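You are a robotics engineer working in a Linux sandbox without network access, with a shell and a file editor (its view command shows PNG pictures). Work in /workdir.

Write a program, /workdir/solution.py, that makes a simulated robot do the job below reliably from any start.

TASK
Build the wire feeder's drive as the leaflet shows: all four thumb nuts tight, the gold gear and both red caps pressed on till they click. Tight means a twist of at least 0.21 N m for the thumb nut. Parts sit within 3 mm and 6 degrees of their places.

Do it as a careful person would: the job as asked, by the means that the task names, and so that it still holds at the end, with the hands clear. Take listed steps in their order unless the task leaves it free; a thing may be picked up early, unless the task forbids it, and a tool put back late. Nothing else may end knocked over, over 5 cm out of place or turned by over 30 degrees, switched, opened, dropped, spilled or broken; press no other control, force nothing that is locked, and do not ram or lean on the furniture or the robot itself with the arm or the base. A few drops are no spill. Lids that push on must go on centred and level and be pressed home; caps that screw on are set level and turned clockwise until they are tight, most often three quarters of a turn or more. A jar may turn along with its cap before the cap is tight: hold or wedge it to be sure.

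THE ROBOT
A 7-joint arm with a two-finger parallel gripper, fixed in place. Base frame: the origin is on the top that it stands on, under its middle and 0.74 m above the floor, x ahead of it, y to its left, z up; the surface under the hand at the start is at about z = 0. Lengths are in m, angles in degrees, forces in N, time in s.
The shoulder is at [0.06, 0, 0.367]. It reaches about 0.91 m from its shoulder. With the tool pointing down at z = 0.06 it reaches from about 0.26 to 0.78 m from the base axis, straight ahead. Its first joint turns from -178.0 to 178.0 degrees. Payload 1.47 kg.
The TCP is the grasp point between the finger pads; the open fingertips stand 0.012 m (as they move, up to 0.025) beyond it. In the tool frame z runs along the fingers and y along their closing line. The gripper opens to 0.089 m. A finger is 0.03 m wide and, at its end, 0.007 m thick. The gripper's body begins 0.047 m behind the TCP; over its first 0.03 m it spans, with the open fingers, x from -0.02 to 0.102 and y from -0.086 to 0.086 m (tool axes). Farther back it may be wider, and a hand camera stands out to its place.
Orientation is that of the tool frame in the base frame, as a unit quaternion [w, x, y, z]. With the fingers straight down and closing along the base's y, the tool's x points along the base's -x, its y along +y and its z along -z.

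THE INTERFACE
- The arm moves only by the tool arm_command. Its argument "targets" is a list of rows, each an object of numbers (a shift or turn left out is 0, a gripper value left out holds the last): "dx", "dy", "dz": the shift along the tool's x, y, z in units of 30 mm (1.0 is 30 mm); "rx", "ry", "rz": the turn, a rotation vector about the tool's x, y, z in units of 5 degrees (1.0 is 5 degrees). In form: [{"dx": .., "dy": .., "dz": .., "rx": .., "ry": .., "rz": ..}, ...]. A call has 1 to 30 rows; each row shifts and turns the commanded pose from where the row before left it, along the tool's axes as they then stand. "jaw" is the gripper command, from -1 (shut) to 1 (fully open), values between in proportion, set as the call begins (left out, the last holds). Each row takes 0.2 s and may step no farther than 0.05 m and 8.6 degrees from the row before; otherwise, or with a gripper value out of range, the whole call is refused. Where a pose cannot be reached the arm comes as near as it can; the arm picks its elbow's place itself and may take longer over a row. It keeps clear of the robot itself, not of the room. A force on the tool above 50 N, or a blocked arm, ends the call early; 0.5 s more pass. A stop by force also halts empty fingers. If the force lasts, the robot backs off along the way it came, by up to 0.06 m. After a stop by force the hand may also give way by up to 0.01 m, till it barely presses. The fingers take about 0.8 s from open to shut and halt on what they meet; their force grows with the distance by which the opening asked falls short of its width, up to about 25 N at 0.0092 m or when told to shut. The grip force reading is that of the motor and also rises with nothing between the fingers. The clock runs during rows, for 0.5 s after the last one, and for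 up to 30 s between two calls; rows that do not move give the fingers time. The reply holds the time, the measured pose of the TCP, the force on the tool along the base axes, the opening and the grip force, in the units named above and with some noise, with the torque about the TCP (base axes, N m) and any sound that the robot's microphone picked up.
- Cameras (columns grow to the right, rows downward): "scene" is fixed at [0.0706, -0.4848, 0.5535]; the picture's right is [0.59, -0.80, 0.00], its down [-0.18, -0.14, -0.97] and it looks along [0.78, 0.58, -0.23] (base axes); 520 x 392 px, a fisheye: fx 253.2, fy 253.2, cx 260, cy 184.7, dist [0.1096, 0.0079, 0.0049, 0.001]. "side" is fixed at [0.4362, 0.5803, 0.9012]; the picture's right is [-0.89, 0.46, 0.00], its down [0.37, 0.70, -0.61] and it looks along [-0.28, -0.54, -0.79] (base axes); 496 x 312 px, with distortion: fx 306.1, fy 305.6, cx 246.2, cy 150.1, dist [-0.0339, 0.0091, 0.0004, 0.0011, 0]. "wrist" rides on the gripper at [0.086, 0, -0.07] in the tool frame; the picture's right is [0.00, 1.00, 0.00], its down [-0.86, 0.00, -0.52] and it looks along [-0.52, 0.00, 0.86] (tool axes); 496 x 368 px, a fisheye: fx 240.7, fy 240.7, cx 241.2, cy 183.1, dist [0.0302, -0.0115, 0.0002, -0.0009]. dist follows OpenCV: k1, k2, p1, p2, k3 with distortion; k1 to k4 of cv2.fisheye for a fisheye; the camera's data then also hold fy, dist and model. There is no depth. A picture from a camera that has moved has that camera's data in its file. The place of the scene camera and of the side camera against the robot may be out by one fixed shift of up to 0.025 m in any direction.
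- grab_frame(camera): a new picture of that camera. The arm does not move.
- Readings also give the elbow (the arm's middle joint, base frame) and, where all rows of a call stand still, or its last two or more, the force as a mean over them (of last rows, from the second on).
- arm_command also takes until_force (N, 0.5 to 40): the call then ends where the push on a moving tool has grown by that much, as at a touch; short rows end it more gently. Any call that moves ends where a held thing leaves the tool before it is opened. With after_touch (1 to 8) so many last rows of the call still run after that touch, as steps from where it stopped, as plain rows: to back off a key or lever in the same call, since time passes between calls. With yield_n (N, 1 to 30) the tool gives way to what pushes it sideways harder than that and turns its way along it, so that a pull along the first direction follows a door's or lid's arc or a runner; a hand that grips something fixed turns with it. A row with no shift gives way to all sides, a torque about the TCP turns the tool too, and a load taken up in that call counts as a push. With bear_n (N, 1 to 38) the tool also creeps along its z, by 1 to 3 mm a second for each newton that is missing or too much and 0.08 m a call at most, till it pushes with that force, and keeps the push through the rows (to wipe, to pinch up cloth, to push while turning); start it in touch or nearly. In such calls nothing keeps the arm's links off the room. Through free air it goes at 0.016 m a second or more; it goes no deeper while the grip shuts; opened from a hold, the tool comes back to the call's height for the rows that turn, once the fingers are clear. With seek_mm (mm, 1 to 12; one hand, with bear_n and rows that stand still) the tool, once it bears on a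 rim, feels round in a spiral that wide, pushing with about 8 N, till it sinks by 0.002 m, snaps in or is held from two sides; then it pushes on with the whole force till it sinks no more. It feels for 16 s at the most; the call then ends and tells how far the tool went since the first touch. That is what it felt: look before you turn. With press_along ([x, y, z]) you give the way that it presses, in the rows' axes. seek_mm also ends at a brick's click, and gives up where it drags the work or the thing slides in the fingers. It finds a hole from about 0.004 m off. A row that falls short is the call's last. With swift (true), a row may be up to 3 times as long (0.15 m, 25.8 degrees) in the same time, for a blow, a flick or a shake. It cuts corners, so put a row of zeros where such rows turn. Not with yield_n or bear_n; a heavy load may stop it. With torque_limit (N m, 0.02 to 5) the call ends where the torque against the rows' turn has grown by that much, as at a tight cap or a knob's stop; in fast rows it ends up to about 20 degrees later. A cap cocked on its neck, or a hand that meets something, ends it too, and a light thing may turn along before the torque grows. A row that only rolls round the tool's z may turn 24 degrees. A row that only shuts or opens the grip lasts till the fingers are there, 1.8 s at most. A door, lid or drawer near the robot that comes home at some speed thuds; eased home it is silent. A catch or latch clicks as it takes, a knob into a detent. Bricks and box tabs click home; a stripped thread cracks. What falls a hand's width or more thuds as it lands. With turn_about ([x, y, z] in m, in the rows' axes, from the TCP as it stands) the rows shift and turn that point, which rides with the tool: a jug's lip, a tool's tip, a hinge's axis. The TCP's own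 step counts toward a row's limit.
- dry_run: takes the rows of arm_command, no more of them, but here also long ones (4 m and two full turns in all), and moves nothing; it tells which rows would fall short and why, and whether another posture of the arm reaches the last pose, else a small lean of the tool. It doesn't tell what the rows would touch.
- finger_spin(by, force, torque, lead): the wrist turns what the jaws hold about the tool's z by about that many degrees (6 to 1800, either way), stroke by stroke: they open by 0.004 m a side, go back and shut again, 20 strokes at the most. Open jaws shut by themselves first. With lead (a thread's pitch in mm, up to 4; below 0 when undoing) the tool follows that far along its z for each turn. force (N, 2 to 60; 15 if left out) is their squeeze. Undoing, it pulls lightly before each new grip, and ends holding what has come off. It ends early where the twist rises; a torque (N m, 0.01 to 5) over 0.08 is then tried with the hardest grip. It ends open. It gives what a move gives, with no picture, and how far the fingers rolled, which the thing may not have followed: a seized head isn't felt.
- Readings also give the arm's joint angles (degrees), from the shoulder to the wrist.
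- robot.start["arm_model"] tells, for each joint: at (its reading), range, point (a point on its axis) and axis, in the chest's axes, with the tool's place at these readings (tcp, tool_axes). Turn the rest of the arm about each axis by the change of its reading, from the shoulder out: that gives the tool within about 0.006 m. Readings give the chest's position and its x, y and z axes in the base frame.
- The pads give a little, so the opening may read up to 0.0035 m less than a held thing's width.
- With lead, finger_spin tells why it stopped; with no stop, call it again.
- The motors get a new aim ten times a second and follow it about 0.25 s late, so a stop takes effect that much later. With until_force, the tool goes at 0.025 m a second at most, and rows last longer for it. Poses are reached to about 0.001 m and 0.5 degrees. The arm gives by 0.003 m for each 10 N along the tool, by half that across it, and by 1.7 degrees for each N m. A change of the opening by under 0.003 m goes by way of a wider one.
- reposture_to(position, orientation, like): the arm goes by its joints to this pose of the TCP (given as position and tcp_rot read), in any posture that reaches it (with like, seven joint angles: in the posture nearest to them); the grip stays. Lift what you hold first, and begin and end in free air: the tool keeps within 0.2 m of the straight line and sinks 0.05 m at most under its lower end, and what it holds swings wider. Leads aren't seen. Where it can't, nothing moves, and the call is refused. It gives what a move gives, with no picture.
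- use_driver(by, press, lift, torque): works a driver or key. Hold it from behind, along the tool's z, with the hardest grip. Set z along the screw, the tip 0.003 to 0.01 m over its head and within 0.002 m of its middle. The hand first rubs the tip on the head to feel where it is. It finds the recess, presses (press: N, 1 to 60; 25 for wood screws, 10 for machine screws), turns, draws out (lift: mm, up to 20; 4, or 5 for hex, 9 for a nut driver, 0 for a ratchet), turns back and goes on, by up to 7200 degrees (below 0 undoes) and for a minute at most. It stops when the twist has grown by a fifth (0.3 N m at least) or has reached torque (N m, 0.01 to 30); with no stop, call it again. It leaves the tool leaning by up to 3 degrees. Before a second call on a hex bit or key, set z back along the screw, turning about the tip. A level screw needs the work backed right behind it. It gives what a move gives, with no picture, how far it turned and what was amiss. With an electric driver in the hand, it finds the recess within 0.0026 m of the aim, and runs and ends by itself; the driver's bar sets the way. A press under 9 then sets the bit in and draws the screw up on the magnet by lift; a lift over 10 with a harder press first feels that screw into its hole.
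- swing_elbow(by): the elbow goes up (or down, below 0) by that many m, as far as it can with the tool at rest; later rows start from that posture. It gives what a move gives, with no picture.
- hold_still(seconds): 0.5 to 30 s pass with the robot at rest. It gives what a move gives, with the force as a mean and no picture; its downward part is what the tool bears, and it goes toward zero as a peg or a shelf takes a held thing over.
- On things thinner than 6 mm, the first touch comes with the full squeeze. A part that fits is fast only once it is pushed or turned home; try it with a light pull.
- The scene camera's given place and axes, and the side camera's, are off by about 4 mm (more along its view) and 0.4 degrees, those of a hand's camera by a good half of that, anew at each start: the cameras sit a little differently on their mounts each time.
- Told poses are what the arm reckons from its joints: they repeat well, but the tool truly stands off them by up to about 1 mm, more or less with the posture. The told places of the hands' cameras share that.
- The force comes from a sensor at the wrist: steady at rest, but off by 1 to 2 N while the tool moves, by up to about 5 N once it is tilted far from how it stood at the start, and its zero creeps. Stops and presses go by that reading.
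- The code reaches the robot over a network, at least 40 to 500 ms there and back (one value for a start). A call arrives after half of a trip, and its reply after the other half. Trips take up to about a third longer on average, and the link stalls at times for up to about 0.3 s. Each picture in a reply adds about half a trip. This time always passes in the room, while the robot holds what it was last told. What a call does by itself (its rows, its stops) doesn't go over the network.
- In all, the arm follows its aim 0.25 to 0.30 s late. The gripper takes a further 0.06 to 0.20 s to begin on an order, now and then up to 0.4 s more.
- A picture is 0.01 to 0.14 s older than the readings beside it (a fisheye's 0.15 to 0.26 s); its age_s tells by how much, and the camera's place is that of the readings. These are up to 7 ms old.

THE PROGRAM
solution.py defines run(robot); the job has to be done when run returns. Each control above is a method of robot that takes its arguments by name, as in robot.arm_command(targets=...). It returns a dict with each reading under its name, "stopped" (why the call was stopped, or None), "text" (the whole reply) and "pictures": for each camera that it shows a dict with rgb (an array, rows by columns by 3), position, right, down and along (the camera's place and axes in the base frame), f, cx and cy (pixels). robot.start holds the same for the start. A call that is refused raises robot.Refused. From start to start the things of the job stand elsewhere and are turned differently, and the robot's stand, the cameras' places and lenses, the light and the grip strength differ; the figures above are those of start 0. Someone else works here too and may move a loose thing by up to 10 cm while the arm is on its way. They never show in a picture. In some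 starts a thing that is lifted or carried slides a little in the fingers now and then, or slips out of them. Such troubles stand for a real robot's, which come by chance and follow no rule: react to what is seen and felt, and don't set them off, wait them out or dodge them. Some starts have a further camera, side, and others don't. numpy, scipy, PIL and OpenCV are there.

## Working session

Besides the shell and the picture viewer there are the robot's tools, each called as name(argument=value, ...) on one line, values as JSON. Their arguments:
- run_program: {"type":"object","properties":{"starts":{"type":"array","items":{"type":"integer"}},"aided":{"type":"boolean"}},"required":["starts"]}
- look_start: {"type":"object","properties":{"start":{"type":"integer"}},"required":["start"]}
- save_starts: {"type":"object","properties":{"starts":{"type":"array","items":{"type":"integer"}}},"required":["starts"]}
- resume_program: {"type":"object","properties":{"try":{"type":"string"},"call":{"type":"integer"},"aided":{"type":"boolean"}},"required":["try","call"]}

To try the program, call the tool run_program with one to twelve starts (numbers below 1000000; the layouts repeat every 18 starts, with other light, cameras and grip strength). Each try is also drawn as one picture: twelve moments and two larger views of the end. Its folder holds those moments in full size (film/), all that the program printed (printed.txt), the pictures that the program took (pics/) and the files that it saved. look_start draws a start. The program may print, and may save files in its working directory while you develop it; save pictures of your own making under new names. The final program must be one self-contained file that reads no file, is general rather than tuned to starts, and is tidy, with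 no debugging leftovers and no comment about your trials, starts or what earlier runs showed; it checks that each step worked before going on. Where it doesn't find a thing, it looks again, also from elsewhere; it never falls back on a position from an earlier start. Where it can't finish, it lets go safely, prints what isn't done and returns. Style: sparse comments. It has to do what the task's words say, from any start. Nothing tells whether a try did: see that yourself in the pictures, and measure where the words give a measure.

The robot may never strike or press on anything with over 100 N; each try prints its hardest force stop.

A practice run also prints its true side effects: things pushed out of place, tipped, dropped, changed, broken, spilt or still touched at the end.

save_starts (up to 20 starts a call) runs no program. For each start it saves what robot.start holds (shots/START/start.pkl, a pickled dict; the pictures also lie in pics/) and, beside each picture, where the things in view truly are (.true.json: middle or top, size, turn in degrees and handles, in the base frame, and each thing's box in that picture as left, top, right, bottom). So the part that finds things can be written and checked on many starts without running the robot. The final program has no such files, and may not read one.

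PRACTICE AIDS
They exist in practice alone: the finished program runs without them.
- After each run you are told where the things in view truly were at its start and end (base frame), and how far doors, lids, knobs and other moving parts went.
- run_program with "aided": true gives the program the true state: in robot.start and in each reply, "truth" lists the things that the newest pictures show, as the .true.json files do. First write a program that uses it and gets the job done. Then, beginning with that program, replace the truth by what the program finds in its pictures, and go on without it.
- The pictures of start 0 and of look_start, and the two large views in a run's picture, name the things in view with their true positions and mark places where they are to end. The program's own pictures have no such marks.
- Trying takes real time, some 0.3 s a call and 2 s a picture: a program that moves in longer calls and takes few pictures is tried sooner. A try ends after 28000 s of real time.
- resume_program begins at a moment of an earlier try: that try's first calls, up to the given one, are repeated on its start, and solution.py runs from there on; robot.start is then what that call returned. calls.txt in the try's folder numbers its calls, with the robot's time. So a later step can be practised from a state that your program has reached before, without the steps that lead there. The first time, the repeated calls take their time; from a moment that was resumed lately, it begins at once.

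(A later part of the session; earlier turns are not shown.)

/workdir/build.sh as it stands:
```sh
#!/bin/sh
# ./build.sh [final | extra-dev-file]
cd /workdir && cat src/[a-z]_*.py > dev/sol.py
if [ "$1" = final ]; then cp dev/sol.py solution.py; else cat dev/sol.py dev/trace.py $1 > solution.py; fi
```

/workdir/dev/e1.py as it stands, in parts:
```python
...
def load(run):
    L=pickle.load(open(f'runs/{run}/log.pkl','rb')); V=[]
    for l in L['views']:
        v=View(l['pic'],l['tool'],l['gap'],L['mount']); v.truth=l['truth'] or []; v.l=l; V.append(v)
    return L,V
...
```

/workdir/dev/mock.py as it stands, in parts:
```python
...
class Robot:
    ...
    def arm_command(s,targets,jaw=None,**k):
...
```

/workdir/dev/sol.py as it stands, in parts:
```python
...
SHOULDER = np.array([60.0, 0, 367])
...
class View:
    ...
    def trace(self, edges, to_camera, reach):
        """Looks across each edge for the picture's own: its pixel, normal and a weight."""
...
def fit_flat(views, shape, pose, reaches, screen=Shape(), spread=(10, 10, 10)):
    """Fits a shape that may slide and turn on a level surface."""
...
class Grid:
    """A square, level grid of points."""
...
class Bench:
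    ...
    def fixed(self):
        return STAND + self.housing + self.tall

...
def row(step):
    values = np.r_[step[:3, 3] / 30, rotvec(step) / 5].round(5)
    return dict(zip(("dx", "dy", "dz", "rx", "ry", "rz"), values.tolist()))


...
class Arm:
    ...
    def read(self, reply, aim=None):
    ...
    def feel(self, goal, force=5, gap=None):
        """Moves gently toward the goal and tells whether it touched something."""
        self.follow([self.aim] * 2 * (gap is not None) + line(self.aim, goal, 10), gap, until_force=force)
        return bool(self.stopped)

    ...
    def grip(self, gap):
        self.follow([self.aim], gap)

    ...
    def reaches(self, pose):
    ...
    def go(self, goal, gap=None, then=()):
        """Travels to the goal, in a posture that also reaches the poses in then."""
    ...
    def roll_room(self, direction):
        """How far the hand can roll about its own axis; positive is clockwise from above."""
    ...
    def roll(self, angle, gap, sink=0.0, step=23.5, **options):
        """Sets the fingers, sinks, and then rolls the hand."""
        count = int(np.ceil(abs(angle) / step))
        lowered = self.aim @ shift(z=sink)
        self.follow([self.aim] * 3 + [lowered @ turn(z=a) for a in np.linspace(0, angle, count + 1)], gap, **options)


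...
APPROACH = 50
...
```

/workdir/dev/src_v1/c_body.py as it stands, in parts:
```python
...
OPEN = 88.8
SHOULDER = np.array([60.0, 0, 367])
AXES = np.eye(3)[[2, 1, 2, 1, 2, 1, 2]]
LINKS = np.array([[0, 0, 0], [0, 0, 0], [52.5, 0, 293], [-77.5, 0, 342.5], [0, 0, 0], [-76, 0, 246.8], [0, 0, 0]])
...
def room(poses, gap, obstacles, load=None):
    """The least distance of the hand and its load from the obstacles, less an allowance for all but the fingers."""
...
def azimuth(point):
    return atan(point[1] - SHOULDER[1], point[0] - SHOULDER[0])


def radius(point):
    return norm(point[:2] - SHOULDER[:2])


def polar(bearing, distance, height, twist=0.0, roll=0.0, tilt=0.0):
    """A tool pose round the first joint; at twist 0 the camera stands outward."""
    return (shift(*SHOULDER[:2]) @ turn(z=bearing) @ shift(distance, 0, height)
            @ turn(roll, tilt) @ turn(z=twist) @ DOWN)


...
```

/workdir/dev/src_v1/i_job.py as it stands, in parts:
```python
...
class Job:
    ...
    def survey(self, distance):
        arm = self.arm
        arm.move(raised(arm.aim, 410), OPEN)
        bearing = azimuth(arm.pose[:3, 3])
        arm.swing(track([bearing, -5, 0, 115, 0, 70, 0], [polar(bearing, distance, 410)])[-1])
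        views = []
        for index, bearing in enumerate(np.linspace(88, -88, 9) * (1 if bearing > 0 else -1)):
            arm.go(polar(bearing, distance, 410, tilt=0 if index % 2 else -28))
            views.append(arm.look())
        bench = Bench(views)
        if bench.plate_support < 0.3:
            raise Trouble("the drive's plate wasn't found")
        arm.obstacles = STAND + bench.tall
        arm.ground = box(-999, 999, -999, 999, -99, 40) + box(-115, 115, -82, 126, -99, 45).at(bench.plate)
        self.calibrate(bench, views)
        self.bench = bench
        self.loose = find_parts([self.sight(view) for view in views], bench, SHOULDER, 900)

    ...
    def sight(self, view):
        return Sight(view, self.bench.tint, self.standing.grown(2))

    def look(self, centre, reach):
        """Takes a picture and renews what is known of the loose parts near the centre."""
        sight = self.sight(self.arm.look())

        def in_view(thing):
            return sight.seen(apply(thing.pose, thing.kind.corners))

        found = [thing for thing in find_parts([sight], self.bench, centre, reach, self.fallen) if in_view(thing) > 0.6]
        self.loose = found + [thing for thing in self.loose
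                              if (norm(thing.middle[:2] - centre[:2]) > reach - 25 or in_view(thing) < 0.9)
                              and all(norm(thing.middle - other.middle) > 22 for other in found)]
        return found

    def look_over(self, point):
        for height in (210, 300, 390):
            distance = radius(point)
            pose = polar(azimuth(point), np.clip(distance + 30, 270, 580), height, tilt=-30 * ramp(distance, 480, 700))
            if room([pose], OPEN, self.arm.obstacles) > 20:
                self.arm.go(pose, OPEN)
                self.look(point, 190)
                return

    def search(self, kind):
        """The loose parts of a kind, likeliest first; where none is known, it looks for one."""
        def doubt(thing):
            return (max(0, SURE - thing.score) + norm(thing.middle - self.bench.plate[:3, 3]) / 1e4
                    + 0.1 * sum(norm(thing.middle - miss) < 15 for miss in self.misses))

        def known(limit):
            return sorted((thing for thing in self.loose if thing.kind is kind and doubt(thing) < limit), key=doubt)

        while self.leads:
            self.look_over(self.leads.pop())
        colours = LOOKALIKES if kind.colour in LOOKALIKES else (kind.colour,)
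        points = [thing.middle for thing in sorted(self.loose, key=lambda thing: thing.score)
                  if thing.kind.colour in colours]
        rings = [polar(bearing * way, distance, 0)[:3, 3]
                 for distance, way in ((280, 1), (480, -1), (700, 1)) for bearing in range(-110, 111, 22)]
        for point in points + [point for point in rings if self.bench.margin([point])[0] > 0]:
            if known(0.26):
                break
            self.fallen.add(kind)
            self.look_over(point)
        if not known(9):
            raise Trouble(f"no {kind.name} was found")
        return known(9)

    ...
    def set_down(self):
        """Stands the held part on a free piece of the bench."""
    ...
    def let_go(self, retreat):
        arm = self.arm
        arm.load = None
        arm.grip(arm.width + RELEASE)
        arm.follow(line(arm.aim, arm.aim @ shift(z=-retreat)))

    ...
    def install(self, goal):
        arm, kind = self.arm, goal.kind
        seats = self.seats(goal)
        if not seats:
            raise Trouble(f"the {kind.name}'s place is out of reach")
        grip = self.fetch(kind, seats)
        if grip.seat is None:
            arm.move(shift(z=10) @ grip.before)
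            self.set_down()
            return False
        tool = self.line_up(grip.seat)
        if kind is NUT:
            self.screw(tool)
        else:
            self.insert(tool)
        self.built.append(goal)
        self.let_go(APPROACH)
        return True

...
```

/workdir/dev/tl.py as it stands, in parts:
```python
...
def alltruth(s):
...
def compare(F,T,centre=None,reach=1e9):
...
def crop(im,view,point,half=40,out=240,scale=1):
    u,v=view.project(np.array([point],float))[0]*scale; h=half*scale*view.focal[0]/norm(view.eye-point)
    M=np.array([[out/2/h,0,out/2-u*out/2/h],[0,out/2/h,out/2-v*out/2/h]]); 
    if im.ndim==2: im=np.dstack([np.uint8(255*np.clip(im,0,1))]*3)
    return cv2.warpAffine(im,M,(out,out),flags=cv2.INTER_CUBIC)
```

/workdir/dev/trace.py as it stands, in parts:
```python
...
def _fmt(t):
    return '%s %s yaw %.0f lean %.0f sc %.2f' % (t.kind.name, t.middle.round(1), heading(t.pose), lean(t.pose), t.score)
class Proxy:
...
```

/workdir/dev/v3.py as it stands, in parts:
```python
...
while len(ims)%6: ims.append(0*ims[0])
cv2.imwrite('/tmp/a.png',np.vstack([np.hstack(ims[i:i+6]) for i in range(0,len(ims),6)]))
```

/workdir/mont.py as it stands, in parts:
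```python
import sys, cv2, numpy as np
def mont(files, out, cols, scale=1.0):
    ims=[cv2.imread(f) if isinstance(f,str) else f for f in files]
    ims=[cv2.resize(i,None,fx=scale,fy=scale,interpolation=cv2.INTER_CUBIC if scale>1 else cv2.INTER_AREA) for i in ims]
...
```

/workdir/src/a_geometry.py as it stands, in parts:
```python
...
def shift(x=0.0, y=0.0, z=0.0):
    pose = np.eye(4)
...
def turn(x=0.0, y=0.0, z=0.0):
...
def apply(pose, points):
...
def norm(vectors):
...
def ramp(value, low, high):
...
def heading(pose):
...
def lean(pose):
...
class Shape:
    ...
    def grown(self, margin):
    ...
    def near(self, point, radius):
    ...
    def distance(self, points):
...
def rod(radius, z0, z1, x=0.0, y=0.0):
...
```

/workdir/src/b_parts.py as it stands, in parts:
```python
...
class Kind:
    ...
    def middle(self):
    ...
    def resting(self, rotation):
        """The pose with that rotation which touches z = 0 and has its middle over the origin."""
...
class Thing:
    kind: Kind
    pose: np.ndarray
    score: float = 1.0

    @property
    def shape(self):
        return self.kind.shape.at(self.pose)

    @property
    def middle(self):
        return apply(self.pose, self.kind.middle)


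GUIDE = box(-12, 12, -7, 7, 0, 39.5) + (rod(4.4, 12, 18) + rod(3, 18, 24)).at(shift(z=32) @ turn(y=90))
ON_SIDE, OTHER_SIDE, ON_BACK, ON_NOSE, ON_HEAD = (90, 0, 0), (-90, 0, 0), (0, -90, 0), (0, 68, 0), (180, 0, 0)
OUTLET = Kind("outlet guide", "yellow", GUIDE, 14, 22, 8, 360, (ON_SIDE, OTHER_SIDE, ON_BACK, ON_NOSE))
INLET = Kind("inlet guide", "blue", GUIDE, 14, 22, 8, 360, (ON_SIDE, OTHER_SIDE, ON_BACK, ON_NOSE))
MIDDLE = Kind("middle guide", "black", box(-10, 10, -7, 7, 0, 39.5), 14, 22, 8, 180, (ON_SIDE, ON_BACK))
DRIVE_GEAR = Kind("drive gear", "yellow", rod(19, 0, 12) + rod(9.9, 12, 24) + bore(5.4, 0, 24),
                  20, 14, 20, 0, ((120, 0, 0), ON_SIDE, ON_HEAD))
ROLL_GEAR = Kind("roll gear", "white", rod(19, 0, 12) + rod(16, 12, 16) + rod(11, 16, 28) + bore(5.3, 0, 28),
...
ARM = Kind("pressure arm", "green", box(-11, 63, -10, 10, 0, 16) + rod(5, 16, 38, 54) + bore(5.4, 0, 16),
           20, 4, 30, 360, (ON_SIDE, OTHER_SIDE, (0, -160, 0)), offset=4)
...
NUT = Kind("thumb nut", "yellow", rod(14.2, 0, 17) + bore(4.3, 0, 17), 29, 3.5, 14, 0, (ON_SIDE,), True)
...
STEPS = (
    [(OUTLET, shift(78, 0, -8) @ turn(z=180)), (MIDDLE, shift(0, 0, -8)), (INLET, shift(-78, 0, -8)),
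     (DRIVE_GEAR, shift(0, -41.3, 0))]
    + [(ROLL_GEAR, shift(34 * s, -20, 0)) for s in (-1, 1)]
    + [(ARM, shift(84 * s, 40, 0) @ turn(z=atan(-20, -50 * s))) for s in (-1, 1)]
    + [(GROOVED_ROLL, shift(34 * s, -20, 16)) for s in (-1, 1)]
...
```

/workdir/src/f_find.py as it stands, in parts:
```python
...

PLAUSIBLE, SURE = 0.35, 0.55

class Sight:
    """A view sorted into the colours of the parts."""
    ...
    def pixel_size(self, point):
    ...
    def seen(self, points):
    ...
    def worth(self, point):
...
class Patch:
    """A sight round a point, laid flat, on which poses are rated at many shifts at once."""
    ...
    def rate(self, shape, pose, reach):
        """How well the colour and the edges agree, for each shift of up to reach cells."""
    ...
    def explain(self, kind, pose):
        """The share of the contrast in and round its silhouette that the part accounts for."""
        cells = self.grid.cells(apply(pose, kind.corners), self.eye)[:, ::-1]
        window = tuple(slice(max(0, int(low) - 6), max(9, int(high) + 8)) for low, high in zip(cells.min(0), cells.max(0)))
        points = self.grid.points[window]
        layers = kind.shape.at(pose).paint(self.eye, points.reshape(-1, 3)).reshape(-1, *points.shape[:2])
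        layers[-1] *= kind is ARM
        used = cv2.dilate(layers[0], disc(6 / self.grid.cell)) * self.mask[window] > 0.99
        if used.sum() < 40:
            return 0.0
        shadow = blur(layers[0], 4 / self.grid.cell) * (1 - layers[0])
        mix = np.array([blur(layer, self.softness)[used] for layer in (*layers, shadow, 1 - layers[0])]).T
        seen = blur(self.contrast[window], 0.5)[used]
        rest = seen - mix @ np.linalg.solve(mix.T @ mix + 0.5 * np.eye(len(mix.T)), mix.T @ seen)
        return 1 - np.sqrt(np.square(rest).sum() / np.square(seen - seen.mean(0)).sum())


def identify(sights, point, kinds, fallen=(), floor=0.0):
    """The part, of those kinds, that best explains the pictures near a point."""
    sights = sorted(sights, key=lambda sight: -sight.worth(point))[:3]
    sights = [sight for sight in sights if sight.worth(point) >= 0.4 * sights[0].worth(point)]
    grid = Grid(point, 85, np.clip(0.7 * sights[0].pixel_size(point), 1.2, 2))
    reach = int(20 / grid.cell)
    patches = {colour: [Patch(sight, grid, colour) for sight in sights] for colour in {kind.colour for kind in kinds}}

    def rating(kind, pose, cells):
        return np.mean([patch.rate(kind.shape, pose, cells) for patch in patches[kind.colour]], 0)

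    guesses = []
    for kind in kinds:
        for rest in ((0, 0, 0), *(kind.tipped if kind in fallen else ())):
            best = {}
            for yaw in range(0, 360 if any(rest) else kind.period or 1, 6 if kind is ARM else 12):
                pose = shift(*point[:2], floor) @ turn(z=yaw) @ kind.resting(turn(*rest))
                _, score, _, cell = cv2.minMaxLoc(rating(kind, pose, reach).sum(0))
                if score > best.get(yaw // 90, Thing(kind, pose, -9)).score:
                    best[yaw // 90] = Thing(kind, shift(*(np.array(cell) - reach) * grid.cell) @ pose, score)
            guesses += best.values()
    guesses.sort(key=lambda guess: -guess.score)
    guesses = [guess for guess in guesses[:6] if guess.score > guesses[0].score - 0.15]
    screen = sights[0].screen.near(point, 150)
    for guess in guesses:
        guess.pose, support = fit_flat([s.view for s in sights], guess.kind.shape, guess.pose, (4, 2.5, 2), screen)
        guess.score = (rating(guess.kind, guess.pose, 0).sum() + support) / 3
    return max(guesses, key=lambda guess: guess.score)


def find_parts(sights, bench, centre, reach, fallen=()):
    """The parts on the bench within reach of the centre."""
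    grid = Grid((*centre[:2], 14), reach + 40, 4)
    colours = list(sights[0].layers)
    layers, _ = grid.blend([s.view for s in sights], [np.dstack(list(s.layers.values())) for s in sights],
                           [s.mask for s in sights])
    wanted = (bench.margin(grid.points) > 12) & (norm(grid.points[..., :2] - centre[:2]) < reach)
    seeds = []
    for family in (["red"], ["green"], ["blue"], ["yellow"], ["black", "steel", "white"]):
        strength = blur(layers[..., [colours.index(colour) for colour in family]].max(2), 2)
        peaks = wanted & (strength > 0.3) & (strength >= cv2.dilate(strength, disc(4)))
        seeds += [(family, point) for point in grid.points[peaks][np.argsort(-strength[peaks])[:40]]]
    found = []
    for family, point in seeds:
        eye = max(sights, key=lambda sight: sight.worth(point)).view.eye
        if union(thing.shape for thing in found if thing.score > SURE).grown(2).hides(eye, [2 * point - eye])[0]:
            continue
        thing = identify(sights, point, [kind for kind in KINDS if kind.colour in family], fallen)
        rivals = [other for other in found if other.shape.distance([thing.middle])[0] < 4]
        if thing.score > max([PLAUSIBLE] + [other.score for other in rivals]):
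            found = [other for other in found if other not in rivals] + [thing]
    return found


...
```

```bash
cd /workdir && python3 - <<'E'
p='src/b_parts.py'; s=open(p).read()
s=s.replace('rod(19, 0, 12)','rod(19.7, 0, 12)')
s=s.replace('''    score: float = 1.0

''','''    score: float = 1.0
    lead: float = 0.0       # by how much the pictures so far favour it over other readings

''')
s=s.replace('''        return apply(self.pose, self.kind.middle)
''','''        return apply(self.pose, self.kind.middle)

    @property
    def corners(self):
        return apply(self.pose, self.kind.corners)

    def matches(self, other):
        return (self.kind is other.kind and abs(lean(self.pose) - lean(other.pose)) < 15
                and self.shape.distance(other.corners).max() < 7)
''')
open(p,'w').write(s)
p='src/f_find.py'; s=open(p).read()
a=s.index('def identify('); b=s.index('def find_parts(')
s=s[:a]+'''def identify(sights, point, kinds, fallen=(), known=(), floor=0.0):
    """The part, of those kinds, that best explains the pictures near a point."""
    sights = sorted(sights, key=lambda sight: -sight.worth(point))[:3]
    sights = [sight for sight in sights if sight.worth(point) >= 0.4 * sights[0].worth(point)]
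    pixel = sights[0].pixel_size(point)
    grid = Grid(point, 85, np.clip(0.7 * pixel, 1.2, 2))
    reach = int(20 / grid.cell)
    patches = {colour: [Patch(sight, grid, colour) for sight in sights] for colour in {kind.colour for kind in kinds}}

    def rating(kind, pose, cells):
        return np.mean([patch.rate(kind.shape, pose, cells) for patch in patches[kind.colour]], 0)

    def belief(guess):
        return (guess.score - 0.05 * max(1, pixel) * (lean(guess.pose) > 10)
                + max((thing.lead for thing in known if thing.matches(guess)), default=0))

    guesses = []
    for kind in kinds:
        for rest in ((0, 0, 0), *(kind.tipped if kind in fallen else ())):
            best = {}
            for yaw in range(0, 360 if any(rest) and rest != ON_HEAD else kind.period or 1, 6 if kind is ARM else 12):
                pose = shift(*point[:2], floor) @ turn(z=yaw) @ kind.resting(turn(*rest))
                _, score, _, cell = cv2.minMaxLoc(rating(kind, pose, reach).sum(0))
                if score > best.get(yaw // 90, Thing(kind, pose, -9)).score:
                    best[yaw // 90] = Thing(kind, shift(*(np.array(cell) - reach) * grid.cell) @ pose, score)
            guesses += best.values()
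    guesses.sort(key=lambda guess: 0.2 * (lean(guess.pose) > 10) - guess.score)
    guesses = [guess for guess in guesses[:12] if guess.score > guesses[0].score - 0.35]
    screen = sights[0].screen.near(point, 150)
    for guess in guesses:
        guess.pose, _ = fit_flat([s.view for s in sights], guess.kind.shape, guess.pose, (3, 2, 2), screen)
        explained = np.mean([patch.explain(guess.kind, guess.pose) for patch in patches[guess.kind.colour]])
        guess.score = 0.3 * rating(guess.kind, guess.pose, 0)[0].item() + 0.7 * explained
    best = max(guesses, key=belief)
    rival = max((belief(guess) for guess in guesses if not best.matches(guess)), default=0)
    return replace(best, lead=min(belief(best) - rival, 0.1) / max(1, pixel) ** 2)


'''+s[b:]
s=s.replace("def find_parts(sights, bench, centre, reach, fallen=()):","def find_parts(sights, bench, centre, reach, fallen=(), known=()):").replace("if kind.colour in family], fallen)","if kind.colour in family], fallen, known)")
open(p,'w').write(s)
p='src/i_job.py'; s=open(p).read()
s=s.replace('''        sight = self.sight(self.arm.look())

        def in_view(thing):
            return sight.seen(apply(thing.pose, thing.kind.corners))

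        found = [thing for thing in find_parts([sight], self.bench, centre, reach, self.fallen) if in_view(thing) > 0.6]
''','''        sight = self.sight(self.arm.look())
        found = [thing for thing in find_parts([sight], self.bench, centre, reach, self.fallen, self.loose)
                 if sight.seen(thing.corners) > 0.6]
''').replace("or in_view(thing) < 0.9","or sight.seen(thing.corners) < 0.9")
open(p,'w').write(s)
E
./build.sh; cat > dev/v4.py <<'E'
from tl import *
from multiprocessing import Pool
B=pickle.load(open('dev/bench.pkl','rb'))
def job(a):
    cv2.setNumThreads(1); V=survey(a); b=B[a][0]; t=time.process_time()
    F=find_parts([Sight(v,b.tint,b.fixed.grown(2)) for v in V],b,SHOULDER,900)
    return a,round(time.process_time()-t),*compare(F,alltruth(a))
with Pool(2) as p:
    for o in p.imap(job,range(18)): print(*o)
E
OPENBLAS_NUM_THREADS=1 timeout 560 python3 dev/v4.py
```

```text
0 2 n=20/16 err max 6.1 score min 0.54 med 0.71 [] extra ['thumb nut 0.63', 'thumb nut 0.64', 'roll gear 0.43', 'pressure roll 0.40']
1 3 n=22/16 err max 5.5 score min 0.64 med 0.73 [] extra ['thumb nut 0.77', 'thumb nut 0.81', 'pressure roll 0.40', 'pressure roll 0.37', 'pressure roll 0.48', 'pressure roll 0.38']
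2 2 n=22/16 err max 6.1 score min 0.49 med 0.60 ['yaw inlet guide -21 0.60', 'yaw middle guide 11 0.62'] extra ['thumb nut 0.62', 'thumb nut 0.75', 'pressure roll 0.39', 'pressure roll 0.41', 'pressure roll 0.38', 'roll gear 0.41']
3 3 n=22/17 err max 6.3 score min 0.50 med 0.63 ['yaw pressure arm 180 0.53'] extra ['thumb nut 0.67', 'middle guide 0.36', 'middle guide 0.43', 'pressure roll 0.43', 'pressure roll 0.43']
4 3 n=18/16 err max 5.7 score min 0.54 med 0.72 [] extra ['thumb nut 0.78', 'thumb nut 0.69']
5 2 n=20/17 err max 6.5 score min 0.58 med 0.66 [] extra ['thumb nut 0.76', 'roll gear 0.39', 'pressure roll 0.41']
6 3 n=21/16 err max 3.4 score min 0.56 med 0.66 [] extra ['thumb nut 0.74', 'thumb nut 0.69', 'grooved roll 0.40', 'pressure roll 0.36', 'pressure roll 0.42']
7 2 n=19/16 err max 6.2 score min 0.41 med 0.64 [] extra ['outlet guide 0.52', 'thumb nut 0.78', 'pressure roll 0.39']
8 2 n=21/16 err max 3.6 score min 0.52 med 0.66 ['yaw outlet guide -14 0.57'] extra ['thumb nut 0.73', 'thumb nut 0.78', 'pressure roll 0.47', 'pressure roll 0.41', 'pressure roll 0.48']
9 2 n=19/16 err max 2.6 score min 0.61 med 0.70 ['yaw middle guide 9 0.71'] extra ['thumb nut 0.74', 'thumb nut 0.67', 'pressure roll 0.38']
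10 2 n=20/16 err max 4.6 score min 0.54 med 0.68 [] extra ['thumb nut 0.71', 'thumb nut 0.80', 'pressure roll 0.35', 'middle guide 0.35']
11 3 n=23/16 err max 3.5 score min 0.58 med 0.71 [] extra ['thumb nut 0.75', 'thumb nut 0.74', 'pressure roll 0.39', 'pressure roll 0.36', 'pressure roll 0.38', 'pressure roll 0.37', 'pressure roll 0.54']
12 3 n=21/16 err max 5.5 score min 0.66 med 0.73 [] extra ['thumb nut 0.80', 'thumb nut 0.79', 'pressure roll 0.39', 'pressure roll 0.37', 'pressure roll 0.39']
13 3 n=21/16 err max 4.5 score min 0.55 med 0.65 [] extra ['thumb nut 0.76', 'thumb nut 0.72', 'pressure roll 0.48', 'pressure roll 0.40', 'pressure roll 0.42']
14 2 n=21/16 err max 4.5 score min 0.54 med 0.74 [] extra ['thumb nut 0.76', 'thumb nut 0.79', 'pressure roll 0.38', 'pressure roll 0.37', 'grooved roll 0.51']
15 2 n=20/16 err max 3.4 score min 0.50 med 0.74 [] extra ['thumb nut 0.64', 'thumb nut 0.67', 'pressure roll 0.54', 'pressure roll 0.35']
16 2 n=19/16 err max 4.9 score min 0.62 med 0.71 [] extra ['thumb nut 0.72', 'thumb nut 0.77', 'roll gear 0.39']
17 3 n=20/16 err max 5.6 score min 0.39 med 0.59 [] extra ['thumb nut 0.67', 'thumb nut 0.78', 'grooved roll 0.36', 'middle guide 0.52']
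```

```bash
cd /workdir && python3 - <<'E'
p='src/f_find.py'; s=open(p).read()
s=s.replace("guess.score = 0.3 * rating(guess.kind, guess.pose, 0)[0].item() + 0.7 * explained","guess.score = rating(guess.kind, guess.pose, 0).ravel() @ (0.27, 0.2) + 0.53 * explained")
open(p,'w').write(s)
E
./build.sh; cat > dev/v4.py <<'E'
from tl import *
from multiprocessing import Pool
B=pickle.load(open('dev/bench.pkl','rb'))
def job(a):
    cv2.setNumThreads(1); V=survey(a); b=B[a][0]; S=[Sight(v,b.tint,b.fixed.grown(2)) for v in V]
    F=find_parts(S,b,SHOULDER,900); T=alltruth(a); ims=[]
    for f in F:
        true=min(norm(f.middle-t.middle) for t in T)<20
        if (f.score<0.5) if true else (f.score>0.41 and f.kind is not NUT):
            v=max(S,key=lambda s:s.worth(f.middle)).view; im=crop(v.rgb[...,::-1],v,f.middle,60,150); cv2.putText(im,'%d %s %.2f'%(a,f.kind.name[:8],f.score),(2,12),0,.42,(0,255,0) if true else (0,0,255)); ims.append(im)
    return (a,*compare(F,T)[:2]),ims
ims=[]
with Pool(2) as p:
    for o,i in p.imap(job,range(18)): ims+=i; o[2] and print(*o)
while len(ims)%8: ims.append(0*ims[0])
cv2.imwrite('/tmp/a.png',np.vstack([np.hstack(ims[i:i+8]) for i in range(0,len(ims),8)]))
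E
OPENBLAS_NUM_THREADS=1 timeout 560 python3 dev/v4.py
```

```text
2 n=22/16 err max 6.1 score min 0.48 med 0.58 ['yaw inlet guide -21 0.55', 'yaw middle guide 11 0.60']
3 n=22/17 err max 6.3 score min 0.50 med 0.62 ['yaw pressure arm 180 0.50']
7 n=19/16 err max 6.2 score min 0.42 med 0.62 ['yaw pressure arm 178 0.53']
8 n=21/16 err max 3.6 score min 0.52 med 0.66 ['yaw outlet guide -14 0.54']
9 n=19/16 err max 2.6 score min 0.59 med 0.67 ['yaw middle guide 9 0.69']
```

View /tmp/a.png

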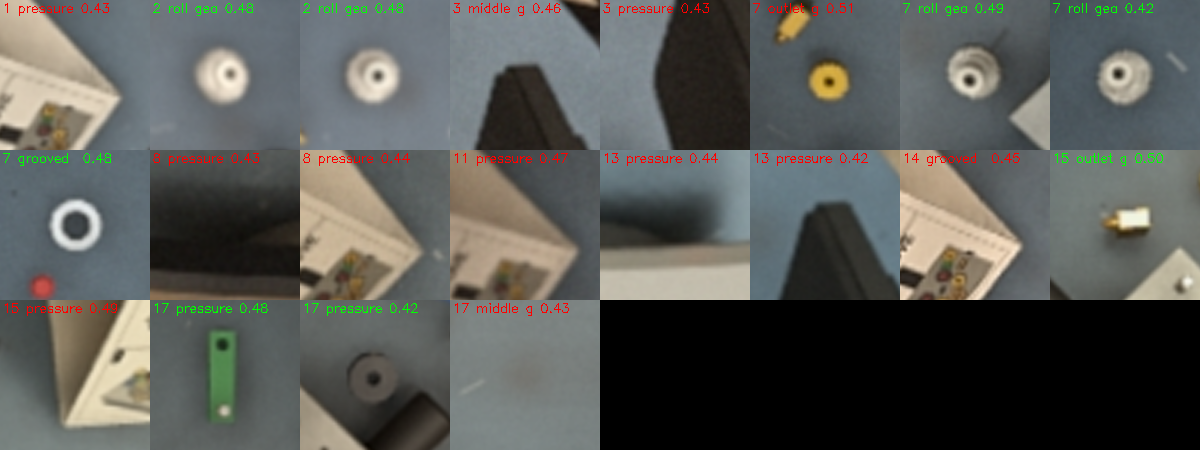

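```bash
cd /workdir && python3 - <<'E'
p='src/f_find.py'; s=open(p).read()
s=s.replace("return 1 - np.sqrt(np.square(rest).sum() / np.square(seen - seen.mean(0)).sum())","return 1 - np.sqrt((rest.var(0).sum() + 3e-4) / (seen.var(0).sum() + 3e-4))")
s=s.replace('''        if thing.score > max([PLAUSIBLE] + [other.score for other in rivals]):
''','''        if (thing.score > max([PLAUSIBLE] + [other.score for other in rivals])
                and max(sight.seen(thing.corners) for sight in sights) > 0.6):
''')
s=s.replace("PLAUSIBLE, SURE = 0.35, 0.55","PLAUSIBLE, SURE = 0.36, 0.58")
open(p,'w').write(s)
p='src/c_body.py'; s=open(p).read()
s=s.replace('''SHOULDER = np.array([60.0, 0, 367])
''','''SHOULDER, CAMERA = np.array([60.0, 0, 367]), np.array([86.0, 0, -70])
''')
open(p,'w').write(s)
p='src/i_job.py'; s=open(p).read()
s=s.replace('''        found = [thing for thing in find_parts([sight], self.bench, centre, reach, self.fallen, self.loose)
                 if sight.seen(thing.corners) > 0.6]
''','''        found = find_parts([sight], self.bench, centre, reach, self.fallen, self.loose)
''')
a=s.index('    def look_over('); b=s.index('    def search(')
s=s[:a]+'''    def look_over(self, point, axis=np.zeros(3)):
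        """Looks at a point from above, and as squarely to the axis as can be."""
        distance = radius(point)
        reach, tilt = np.clip(distance + 10, 270, 600), -30 * ramp(distance, 480, 700)
        poses = [polar(azimuth(point), reach, height, twist, tilt=tilt)
                 for height in (190, 280, 370) for twist in (0, -70, 70)]
        for pose in sorted(poses, key=lambda pose: pose[2, 3] + max(40, abs((apply(pose, CAMERA) - point) @ axis))):
            if room([pose], OPEN, self.arm.obstacles) > 20 and self.arm.reaches(pose):
                self.arm.go(pose, OPEN)
                self.look(point, 190)
                return

'''+s[b:]
s=s.replace('''        arm = self.arm
        for thing in self.search(kind):
''','''        arm = self.arm
        if kind.shape is GUIDE and (thing := self.search(kind)[0]).lead < 0.08:
            self.look_over(thing.middle, thing.pose[:3, 0])
        for thing in self.search(kind):
''')
s=s.replace('''            try:
                self.set_down()
''','''            try:
                if arm.pose[2, 3] < 140 and arm.feel(arm.aim @ shift(z=-arm.load.kind.travel), 15):
                    self.let_go(APPROACH)
                else:
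                    self.set_down()
''')
open(p,'w').write(s)
p='dev/trace.py'; s=open(p).read()
s=s.replace("sc %.2f' % (t.kind.name, t.middle.round(1), heading(t.pose), lean(t.pose), t.score)","sc %.2f+%.2f' % (t.kind.name, t.middle.round(1), heading(t.pose), lean(t.pose), t.score, t.lead)")
open(p,'w').write(s)
E
cat > dev/t3.py <<'E'
def DEV(job):
    arm = job.arm; job.survey(400)
    job.install(Thing(ARM, job.bench.plate @ STEPS[6][1]))
    T = [1000 * np.array(t['centre']) for v in _VIEWS for t in v['truth'] if t['name'] == 'thumb nut']
    job.loose = [t for t in job.loose if t.kind is not NUT or min(norm(t.middle - c) for c in T) < 10]
    goal = Thing(NUT, job.bench.plate @ STEPS[12][1])
    def yaw(tag):
        arm.look(); print(tag, 'hand %.1f Tz %.2f' % (heading(arm.pose), arm.twist), [(t['yaw'], t['foot_top_z'][0]) for t in arm.robot.truth if t['name'] == 'thumb nut' and t['centre'][2] > 0.05])
    old = job.tighten
    def tighten():
        yaw('snug'); r = old(); yaw('tight')
        arm.roll(max(arm.roll_room(-1), -90), 35); arm.grip(0); yaw('regrip'); out = []
        for i in range(16):
            o = arm.robot.arm_command(targets=[row(turn(z=1.5))]); arm.read(o); out.append((round(float(heading(arm.pose)), 1), arm.twist, o.get('heard') or ''))
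            if i % 2: yaw('step')
            if abs(arm.twist) > 0.7: break
        print(out)
        return r
    job.tighten = tighten
    job.install(goal)
E
./build.sh dev/t3.py
```

```text
(no output)
```

run_program(starts=[19,21], aided=true)

```text
start 19: the program ran to its end; ended at 84 s after 50 calls; force stops 0; side effects: feed arm is still touched; picture: runs/018_start19/film.png
truly, at the start (base frame, m): inlet guide middle [0.675, 0.201, 0.02], turned 166.0 degrees; middle guide middle [0.315, 0.106, 0.02], turned -71.0 degrees; outlet guide middle [0.259, -0.256, 0.02], turned -153.0 degrees; roll gear middle [0.451, -0.009, 0.014], turned -15.0 degrees; grooved roll middle [0.53, 0.055, 0.006], turned 174.0 degrees; pressure arm middle [0.419, 0.322, 0.019], turned 172.0 degrees; pressure roll middle [0.489, 0.186, 0.006], turned 121.0 degrees; roll gear middle [0.248, -0.418, 0.014], turned 46.0 degrees; grooved roll middle [0.07, -0.323, 0.006], turned 143.0 degrees; pressure arm middle [0.245, 0.112, 0.019], turned 22.0 degrees; pressure roll middle [0.146, -0.279, 0.006], turned -11.0 degrees; drive gear middle [0.416, 0.061, 0.012], turned 121.0 degrees; roll cap middle [0.24, 0.212, 0.008], turned 47.0 degrees; thumb nut middle [0.591, 0.002, 0.009], turned -166.0 degrees; thumb nut middle [0.6, 0.163, 0.009], turned 17.0 degrees; roll cap middle [0.265, -0.317, 0.008], turned 47.0 degrees
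truly, at the end (base frame, m): inlet guide middle [0.675, 0.201, 0.02], turned 166.0 degrees; middle guide middle [0.315, 0.106, 0.02], turned -71.0 degrees; outlet guide middle [0.259, -0.256, 0.02], turned -153.0 degrees; roll gear middle [0.451, -0.009, 0.014], turned -15.0 degrees; grooved roll middle [0.53, 0.055, 0.006], turned 174.0 degrees; pressure arm middle [0.419, 0.322, 0.019], turned 172.0 degrees; pressure roll middle [0.489, 0.186, 0.006], turned 121.0 degrees; roll gear middle [0.248, -0.418, 0.014], turned 46.0 degrees; grooved roll middle [0.07, -0.323, 0.006], turned 143.0 degrees; pressure arm middle [0.246, 0.112, 0.019], turned 23.0 degrees; pressure roll middle [0.146, -0.279, 0.006], turned -11.0 degrees; drive gear middle [0.416, 0.061, 0.012], turned 121.0 degrees; roll cap middle [0.24, 0.212, 0.008], turned 47.0 degrees; thumb nut middle [0.591, 0.002, 0.009], turned -166.0 degrees; thumb nut middle [0.6, 0.163, 0.009], turned 17.0 degrees; roll cap middle [0.265, -0.317, 0.008], turned 47.0 degrees
~~~~~^^^^^^^^^^^^^^^^^^^^^^^^^^^^^^^^^^^^^^^^^^^
  File "solution.py", line 1431, in install
    tool = self.line_up(grip.seat)
  File "solution.py", line 1513, in g
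    t = time.process_time(); r = f(*a, **k); after(r, a, time.process_time() - t); return r
                                 ~^^^^^^^^^
  File "solution.py", line 1350, in line_up
    arm.go(shift(z=load.kind.travel + HOVER) @ goal, then=[goal])
    ~~~~~~^^^^^^^^^^^^^^^^^^^^^^^^^^^^^^^^^^^^^^^^^^^^^^^^^^^^^^^
  File "solution.py", line 1043, in go
    raise Trouble("the arm found no way")
<run_path>.Trouble: the arm found no way

sim 84 s, real 68 s, 50 calls

start 21: the program ran to its end; ended at 72 s after 43 calls; force stops 0; side effects: none; picture: runs/018_start21/film.png
truly, at the start (base frame, m): inlet guide middle [0.349, 0.18, 0.02], turned 171.0 degrees; middle guide middle [0.394, 0.078, 0.02], turned 140.0 degrees; outlet guide middle [0.45, -0.01, 0.02], turned -50.0 degrees; roll gear middle [0.315, 0.232, 0.014], turned 22.0 degrees; grooved roll middle [0.374, 0.348, 0.006], turned 123.0 degrees; pressure arm middle [0.469, 0.162, 0.019], turned 139.0 degrees; pressure roll middle [0.465, 0.411, 0.006], turned 170.0 degrees; roll gear middle [0.209, -0.296, 0.014], turned 151.0 degrees; grooved roll middle [0.076, -0.3, 0.006], turned 144.0 degrees; pressure roll middle [0.169, -0.196, 0.006], turned 48.0 degrees; drive gear middle [0.506, 0.067, 0.012], turned -4.0 degrees; roll cap middle [0.431, -0.046, 0.008], turned 140.0 degrees; thumb nut middle [0.487, 0.332, 0.009], turned 28.0 degrees; thumb nut middle [0.545, 0.233, 0.009], turned 99.0 degrees; roll cap middle [0.353, -0.085, 0.008], turned -73.0 degrees; thumb nut middle [0.255, -0.174, 0.009], turned -119.0 degrees
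truly, at the end (base frame, m): inlet guide middle [0.349, 0.18, 0.02], turned 171.0 degrees; middle guide middle [0.394, 0.078, 0.02], turned 140.0 degrees; outlet guide middle [0.45, -0.01, 0.02], turned -50.0 degrees; roll gear middle [0.315, 0.232, 0.014], turned 22.0 degrees; grooved roll middle [0.374, 0.348, 0.006], turned 123.0 degrees; pressure arm middle [0.557, 0.152, 0.019], turned 122.0 degrees; pressure roll middle [0.465, 0.411, 0.006], turned 170.0 degrees; roll gear middle [0.209, -0.296, 0.014], turned 151.0 degrees; grooved roll middle [0.076, -0.3, 0.006], turned 144.0 degrees; pressure roll middle [0.169, -0.196, 0.006], turned 48.0 degrees; drive gear middle [0.506, 0.067, 0.012], turned -4.0 degrees; roll cap middle [0.431, -0.046, 0.008], turned 140.0 degrees; thumb nut middle [0.487, 0.332, 0.009], turned 28.0 degrees; thumb nut middle [0.545, 0.233, 0.009], turned 99.0 degrees; roll cap middle [0.353, -0.085, 0.008], turned -73.0 degrees; thumb nut middle [0.255, -0.174, 0.009], turned -119.0 degrees
 in run
    DEV(job) if 'DEV' in globals() else job.build()
    ~~~^^^^^
  File "solution.py", line 1538, in DEV
    job.install(Thing(ARM, job.bench.plate @ STEPS[6][1]))
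    ~~~~~~~~~~~^^^^^^^^^^^^^^^^^^^^^^^^^^^^^^^^^^^^^^^^^^^
  File "solution.py", line 1426, in install
    grip = self.fetch(kind, seats)
  File "solution.py", line 1303, in fetch
    thing, grip = self.approach(kind, seats)
                  ~~~~~~~~~~~~~^^^^^^^^^^^^^
  File "solution.py", line 1299, in approach
    raise Trouble(f"the {kind.name} isn't where it was")
<run_path>.Trouble: the pressure arm isn't where it was

sim 71 s, real 55 s, 43 calls
```

```bash
cd /workdir && ls && ls runs | tail -8 && wc -l src/*.py && cat build.sh && tail -40 runs/018_start19/out.txt
```

```text
build.sh
dev
mont.py
pics
runs
shots
solution.py
src
start0
015_start2
015_start6
016_start2
016_start6
017_start20
017_start31
018_start19
018_start21
  196 src/a_geometry.py
   97 src/b_parts.py
  137 src/c_body.py
  161 src/d_view.py
   91 src/e_scene.py
  181 src/f_find.py
  203 src/g_arm.py
   65 src/h_grip.py
  346 src/i_job.py
 1477 total
#!/bin/sh
# ./build.sh [final | extra-dev-file]
cd /workdir && cat src/[a-z]_*.py > dev/sol.py
if [ "$1" = final ]; then cp dev/sol.py solution.py; else cat dev/sol.py dev/trace.py $1 > solution.py; fi
         grooved roll [529.6  54.6   6. ] yaw 0 lean 0 sc 0.75+0.02 
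         grooved roll [  69.8 -324.1    6. ] yaw 0 lean 0 sc 0.74+0.02 
         pressure roll [108.1 -73.6   6. ] yaw -0 lean 0 sc 0.38+0.01 
         middle guide [315.1 105.   19.7] yaw 111 lean 0 sc 0.71+0.02
  61.1 ===== step 0 pressure arm 0.0s [([-7.0, 325.0, 75.0, -150.0], -8.5), ([-7.0, 325.0, 75.0, 30.0], -9.7)]
  61.1 grip 0.1s pressure arm [245.4 111.5  19. ] yaw 23 lean 0 sc 0.66+0.02 ([32.0, 195.0, 29.0, -9.0, -0.0, 0.0], -8.4, '')
  69.4 #41 arm 16 rz-107 {'jaw': -0.28} [320.3   0.1 170.5] F [0.3, -0.3, 0.3] Tz 0.01 gap 32.0/0.1 [-11, -25, 14, 170, 10, 35, 2]   
  71.0 #42 rep 0 rz0  [469.2  40.4 158.9] F [1.3, -0.4, -0.3] Tz 0.04 gap 32.0/0.0 [-24, 4, 38, 156, 49, -3, -36]   
  72.6 #43 rep 0 rz0  [493.9  27.1 168.8] F [1.0, 0.4, -1.0] Tz -0.04 gap 32.0/0.2 [-46, 30, 70, 143, 84, -40, -70]   
  74.3 #44 rep 0 rz0  [390.1   0.1 255.4] F [0.3, 0.0, 0.0] Tz 0.01 gap 32.0/0.1 [-66, 62, 102, 129, 119, -81, -107]   
  77.2 #45 arm 8 rz-32  [224.3 103.3  79.1] F [0.0, -0.5, 0.2] Tz 0.0 gap 32.0/0.0 [-14, 18, 63, 162, 121, -18, -96]   
  78.3 #47 pic 12
  78.3 found 0.1s 
         red cap [239.5 211.3   7.7] yaw 0 lean 0 sc 0.81+0.10 
         pressure arm [244.8 111.4  19. ] yaw 22 lean 0 sc 0.75+0.10 
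         middle guide [314.8 104.6  19.7] yaw 110 lean 0 sc 0.73+0.10
  78.3 grip 0.1s pressure arm [244.8 111.4  19. ] yaw 22 lean 0 sc 0.75+0.10 ([32.0, 194.0, 29.0, -10.0, -0.0, 0.0], -8.2, '')
  79.7 #48 arm 1 rz0 {'jaw': -0.28} [224.6 103.2  78.3] F [-0.5, 0.1, 0.6] Tz 0.01 gap 32.0/0.0 [-14, 18, 63, 162, 120, -19, -97]   
  82.4 #49 arm 5 rz0 {'until_force': 5} [225.2 103.7  28.8] F [0.3, -0.2, 0.2] Tz 0.02 gap 32.0/0.0 [57, 22, -5, 160, 125, 2, -95]   
  83.7 #50 arm 1 rz0 {'jaw': -1.0} [224.9 103.5  28.8] F [-0.1, -0.5, 0.3] Tz 0.01 gap 20.0/27.4 [57, 22, -5, 160, 125, 2, -95]   
  83.7 TROUBLE the arm found no way
  83.7 Traceback (most recent call last):
  File "solution.py", line 1530, in run
    DEV(job) if 'DEV' in globals() else job.build()
    ~~~^^^^^
  File "solution.py", line 1538, in DEV
    job.install(Thing(ARM, job.bench.plate @ STEPS[6][1]))
    ~~~~~~~~~~~^^^^^^^^^^^^^^^^^^^^^^^^^^^^^^^^^^^^^^^^^^^
  File "solution.py", line 1431, in install
    tool = self.line_up(grip.seat)
  File "solution.py", line 1513, in g
    t = time.process_time(); r = f(*a, **k); after(r, a, time.process_time() - t); return r
                                 ~^^^^^^^^^
  File "solution.py", line 1350, in line_up
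    arm.go(shift(z=load.kind.travel + HOVER) @ goal, then=[goal])
    ~~~~~~^^^^^^^^^^^^^^^^^^^^^^^^^^^^^^^^^^^^^^^^^^^^^^^^^^^^^^^
  File "solution.py", line 1043, in go
    raise Trouble("the arm found no way")
<run_path>.Trouble: the arm found no way
```

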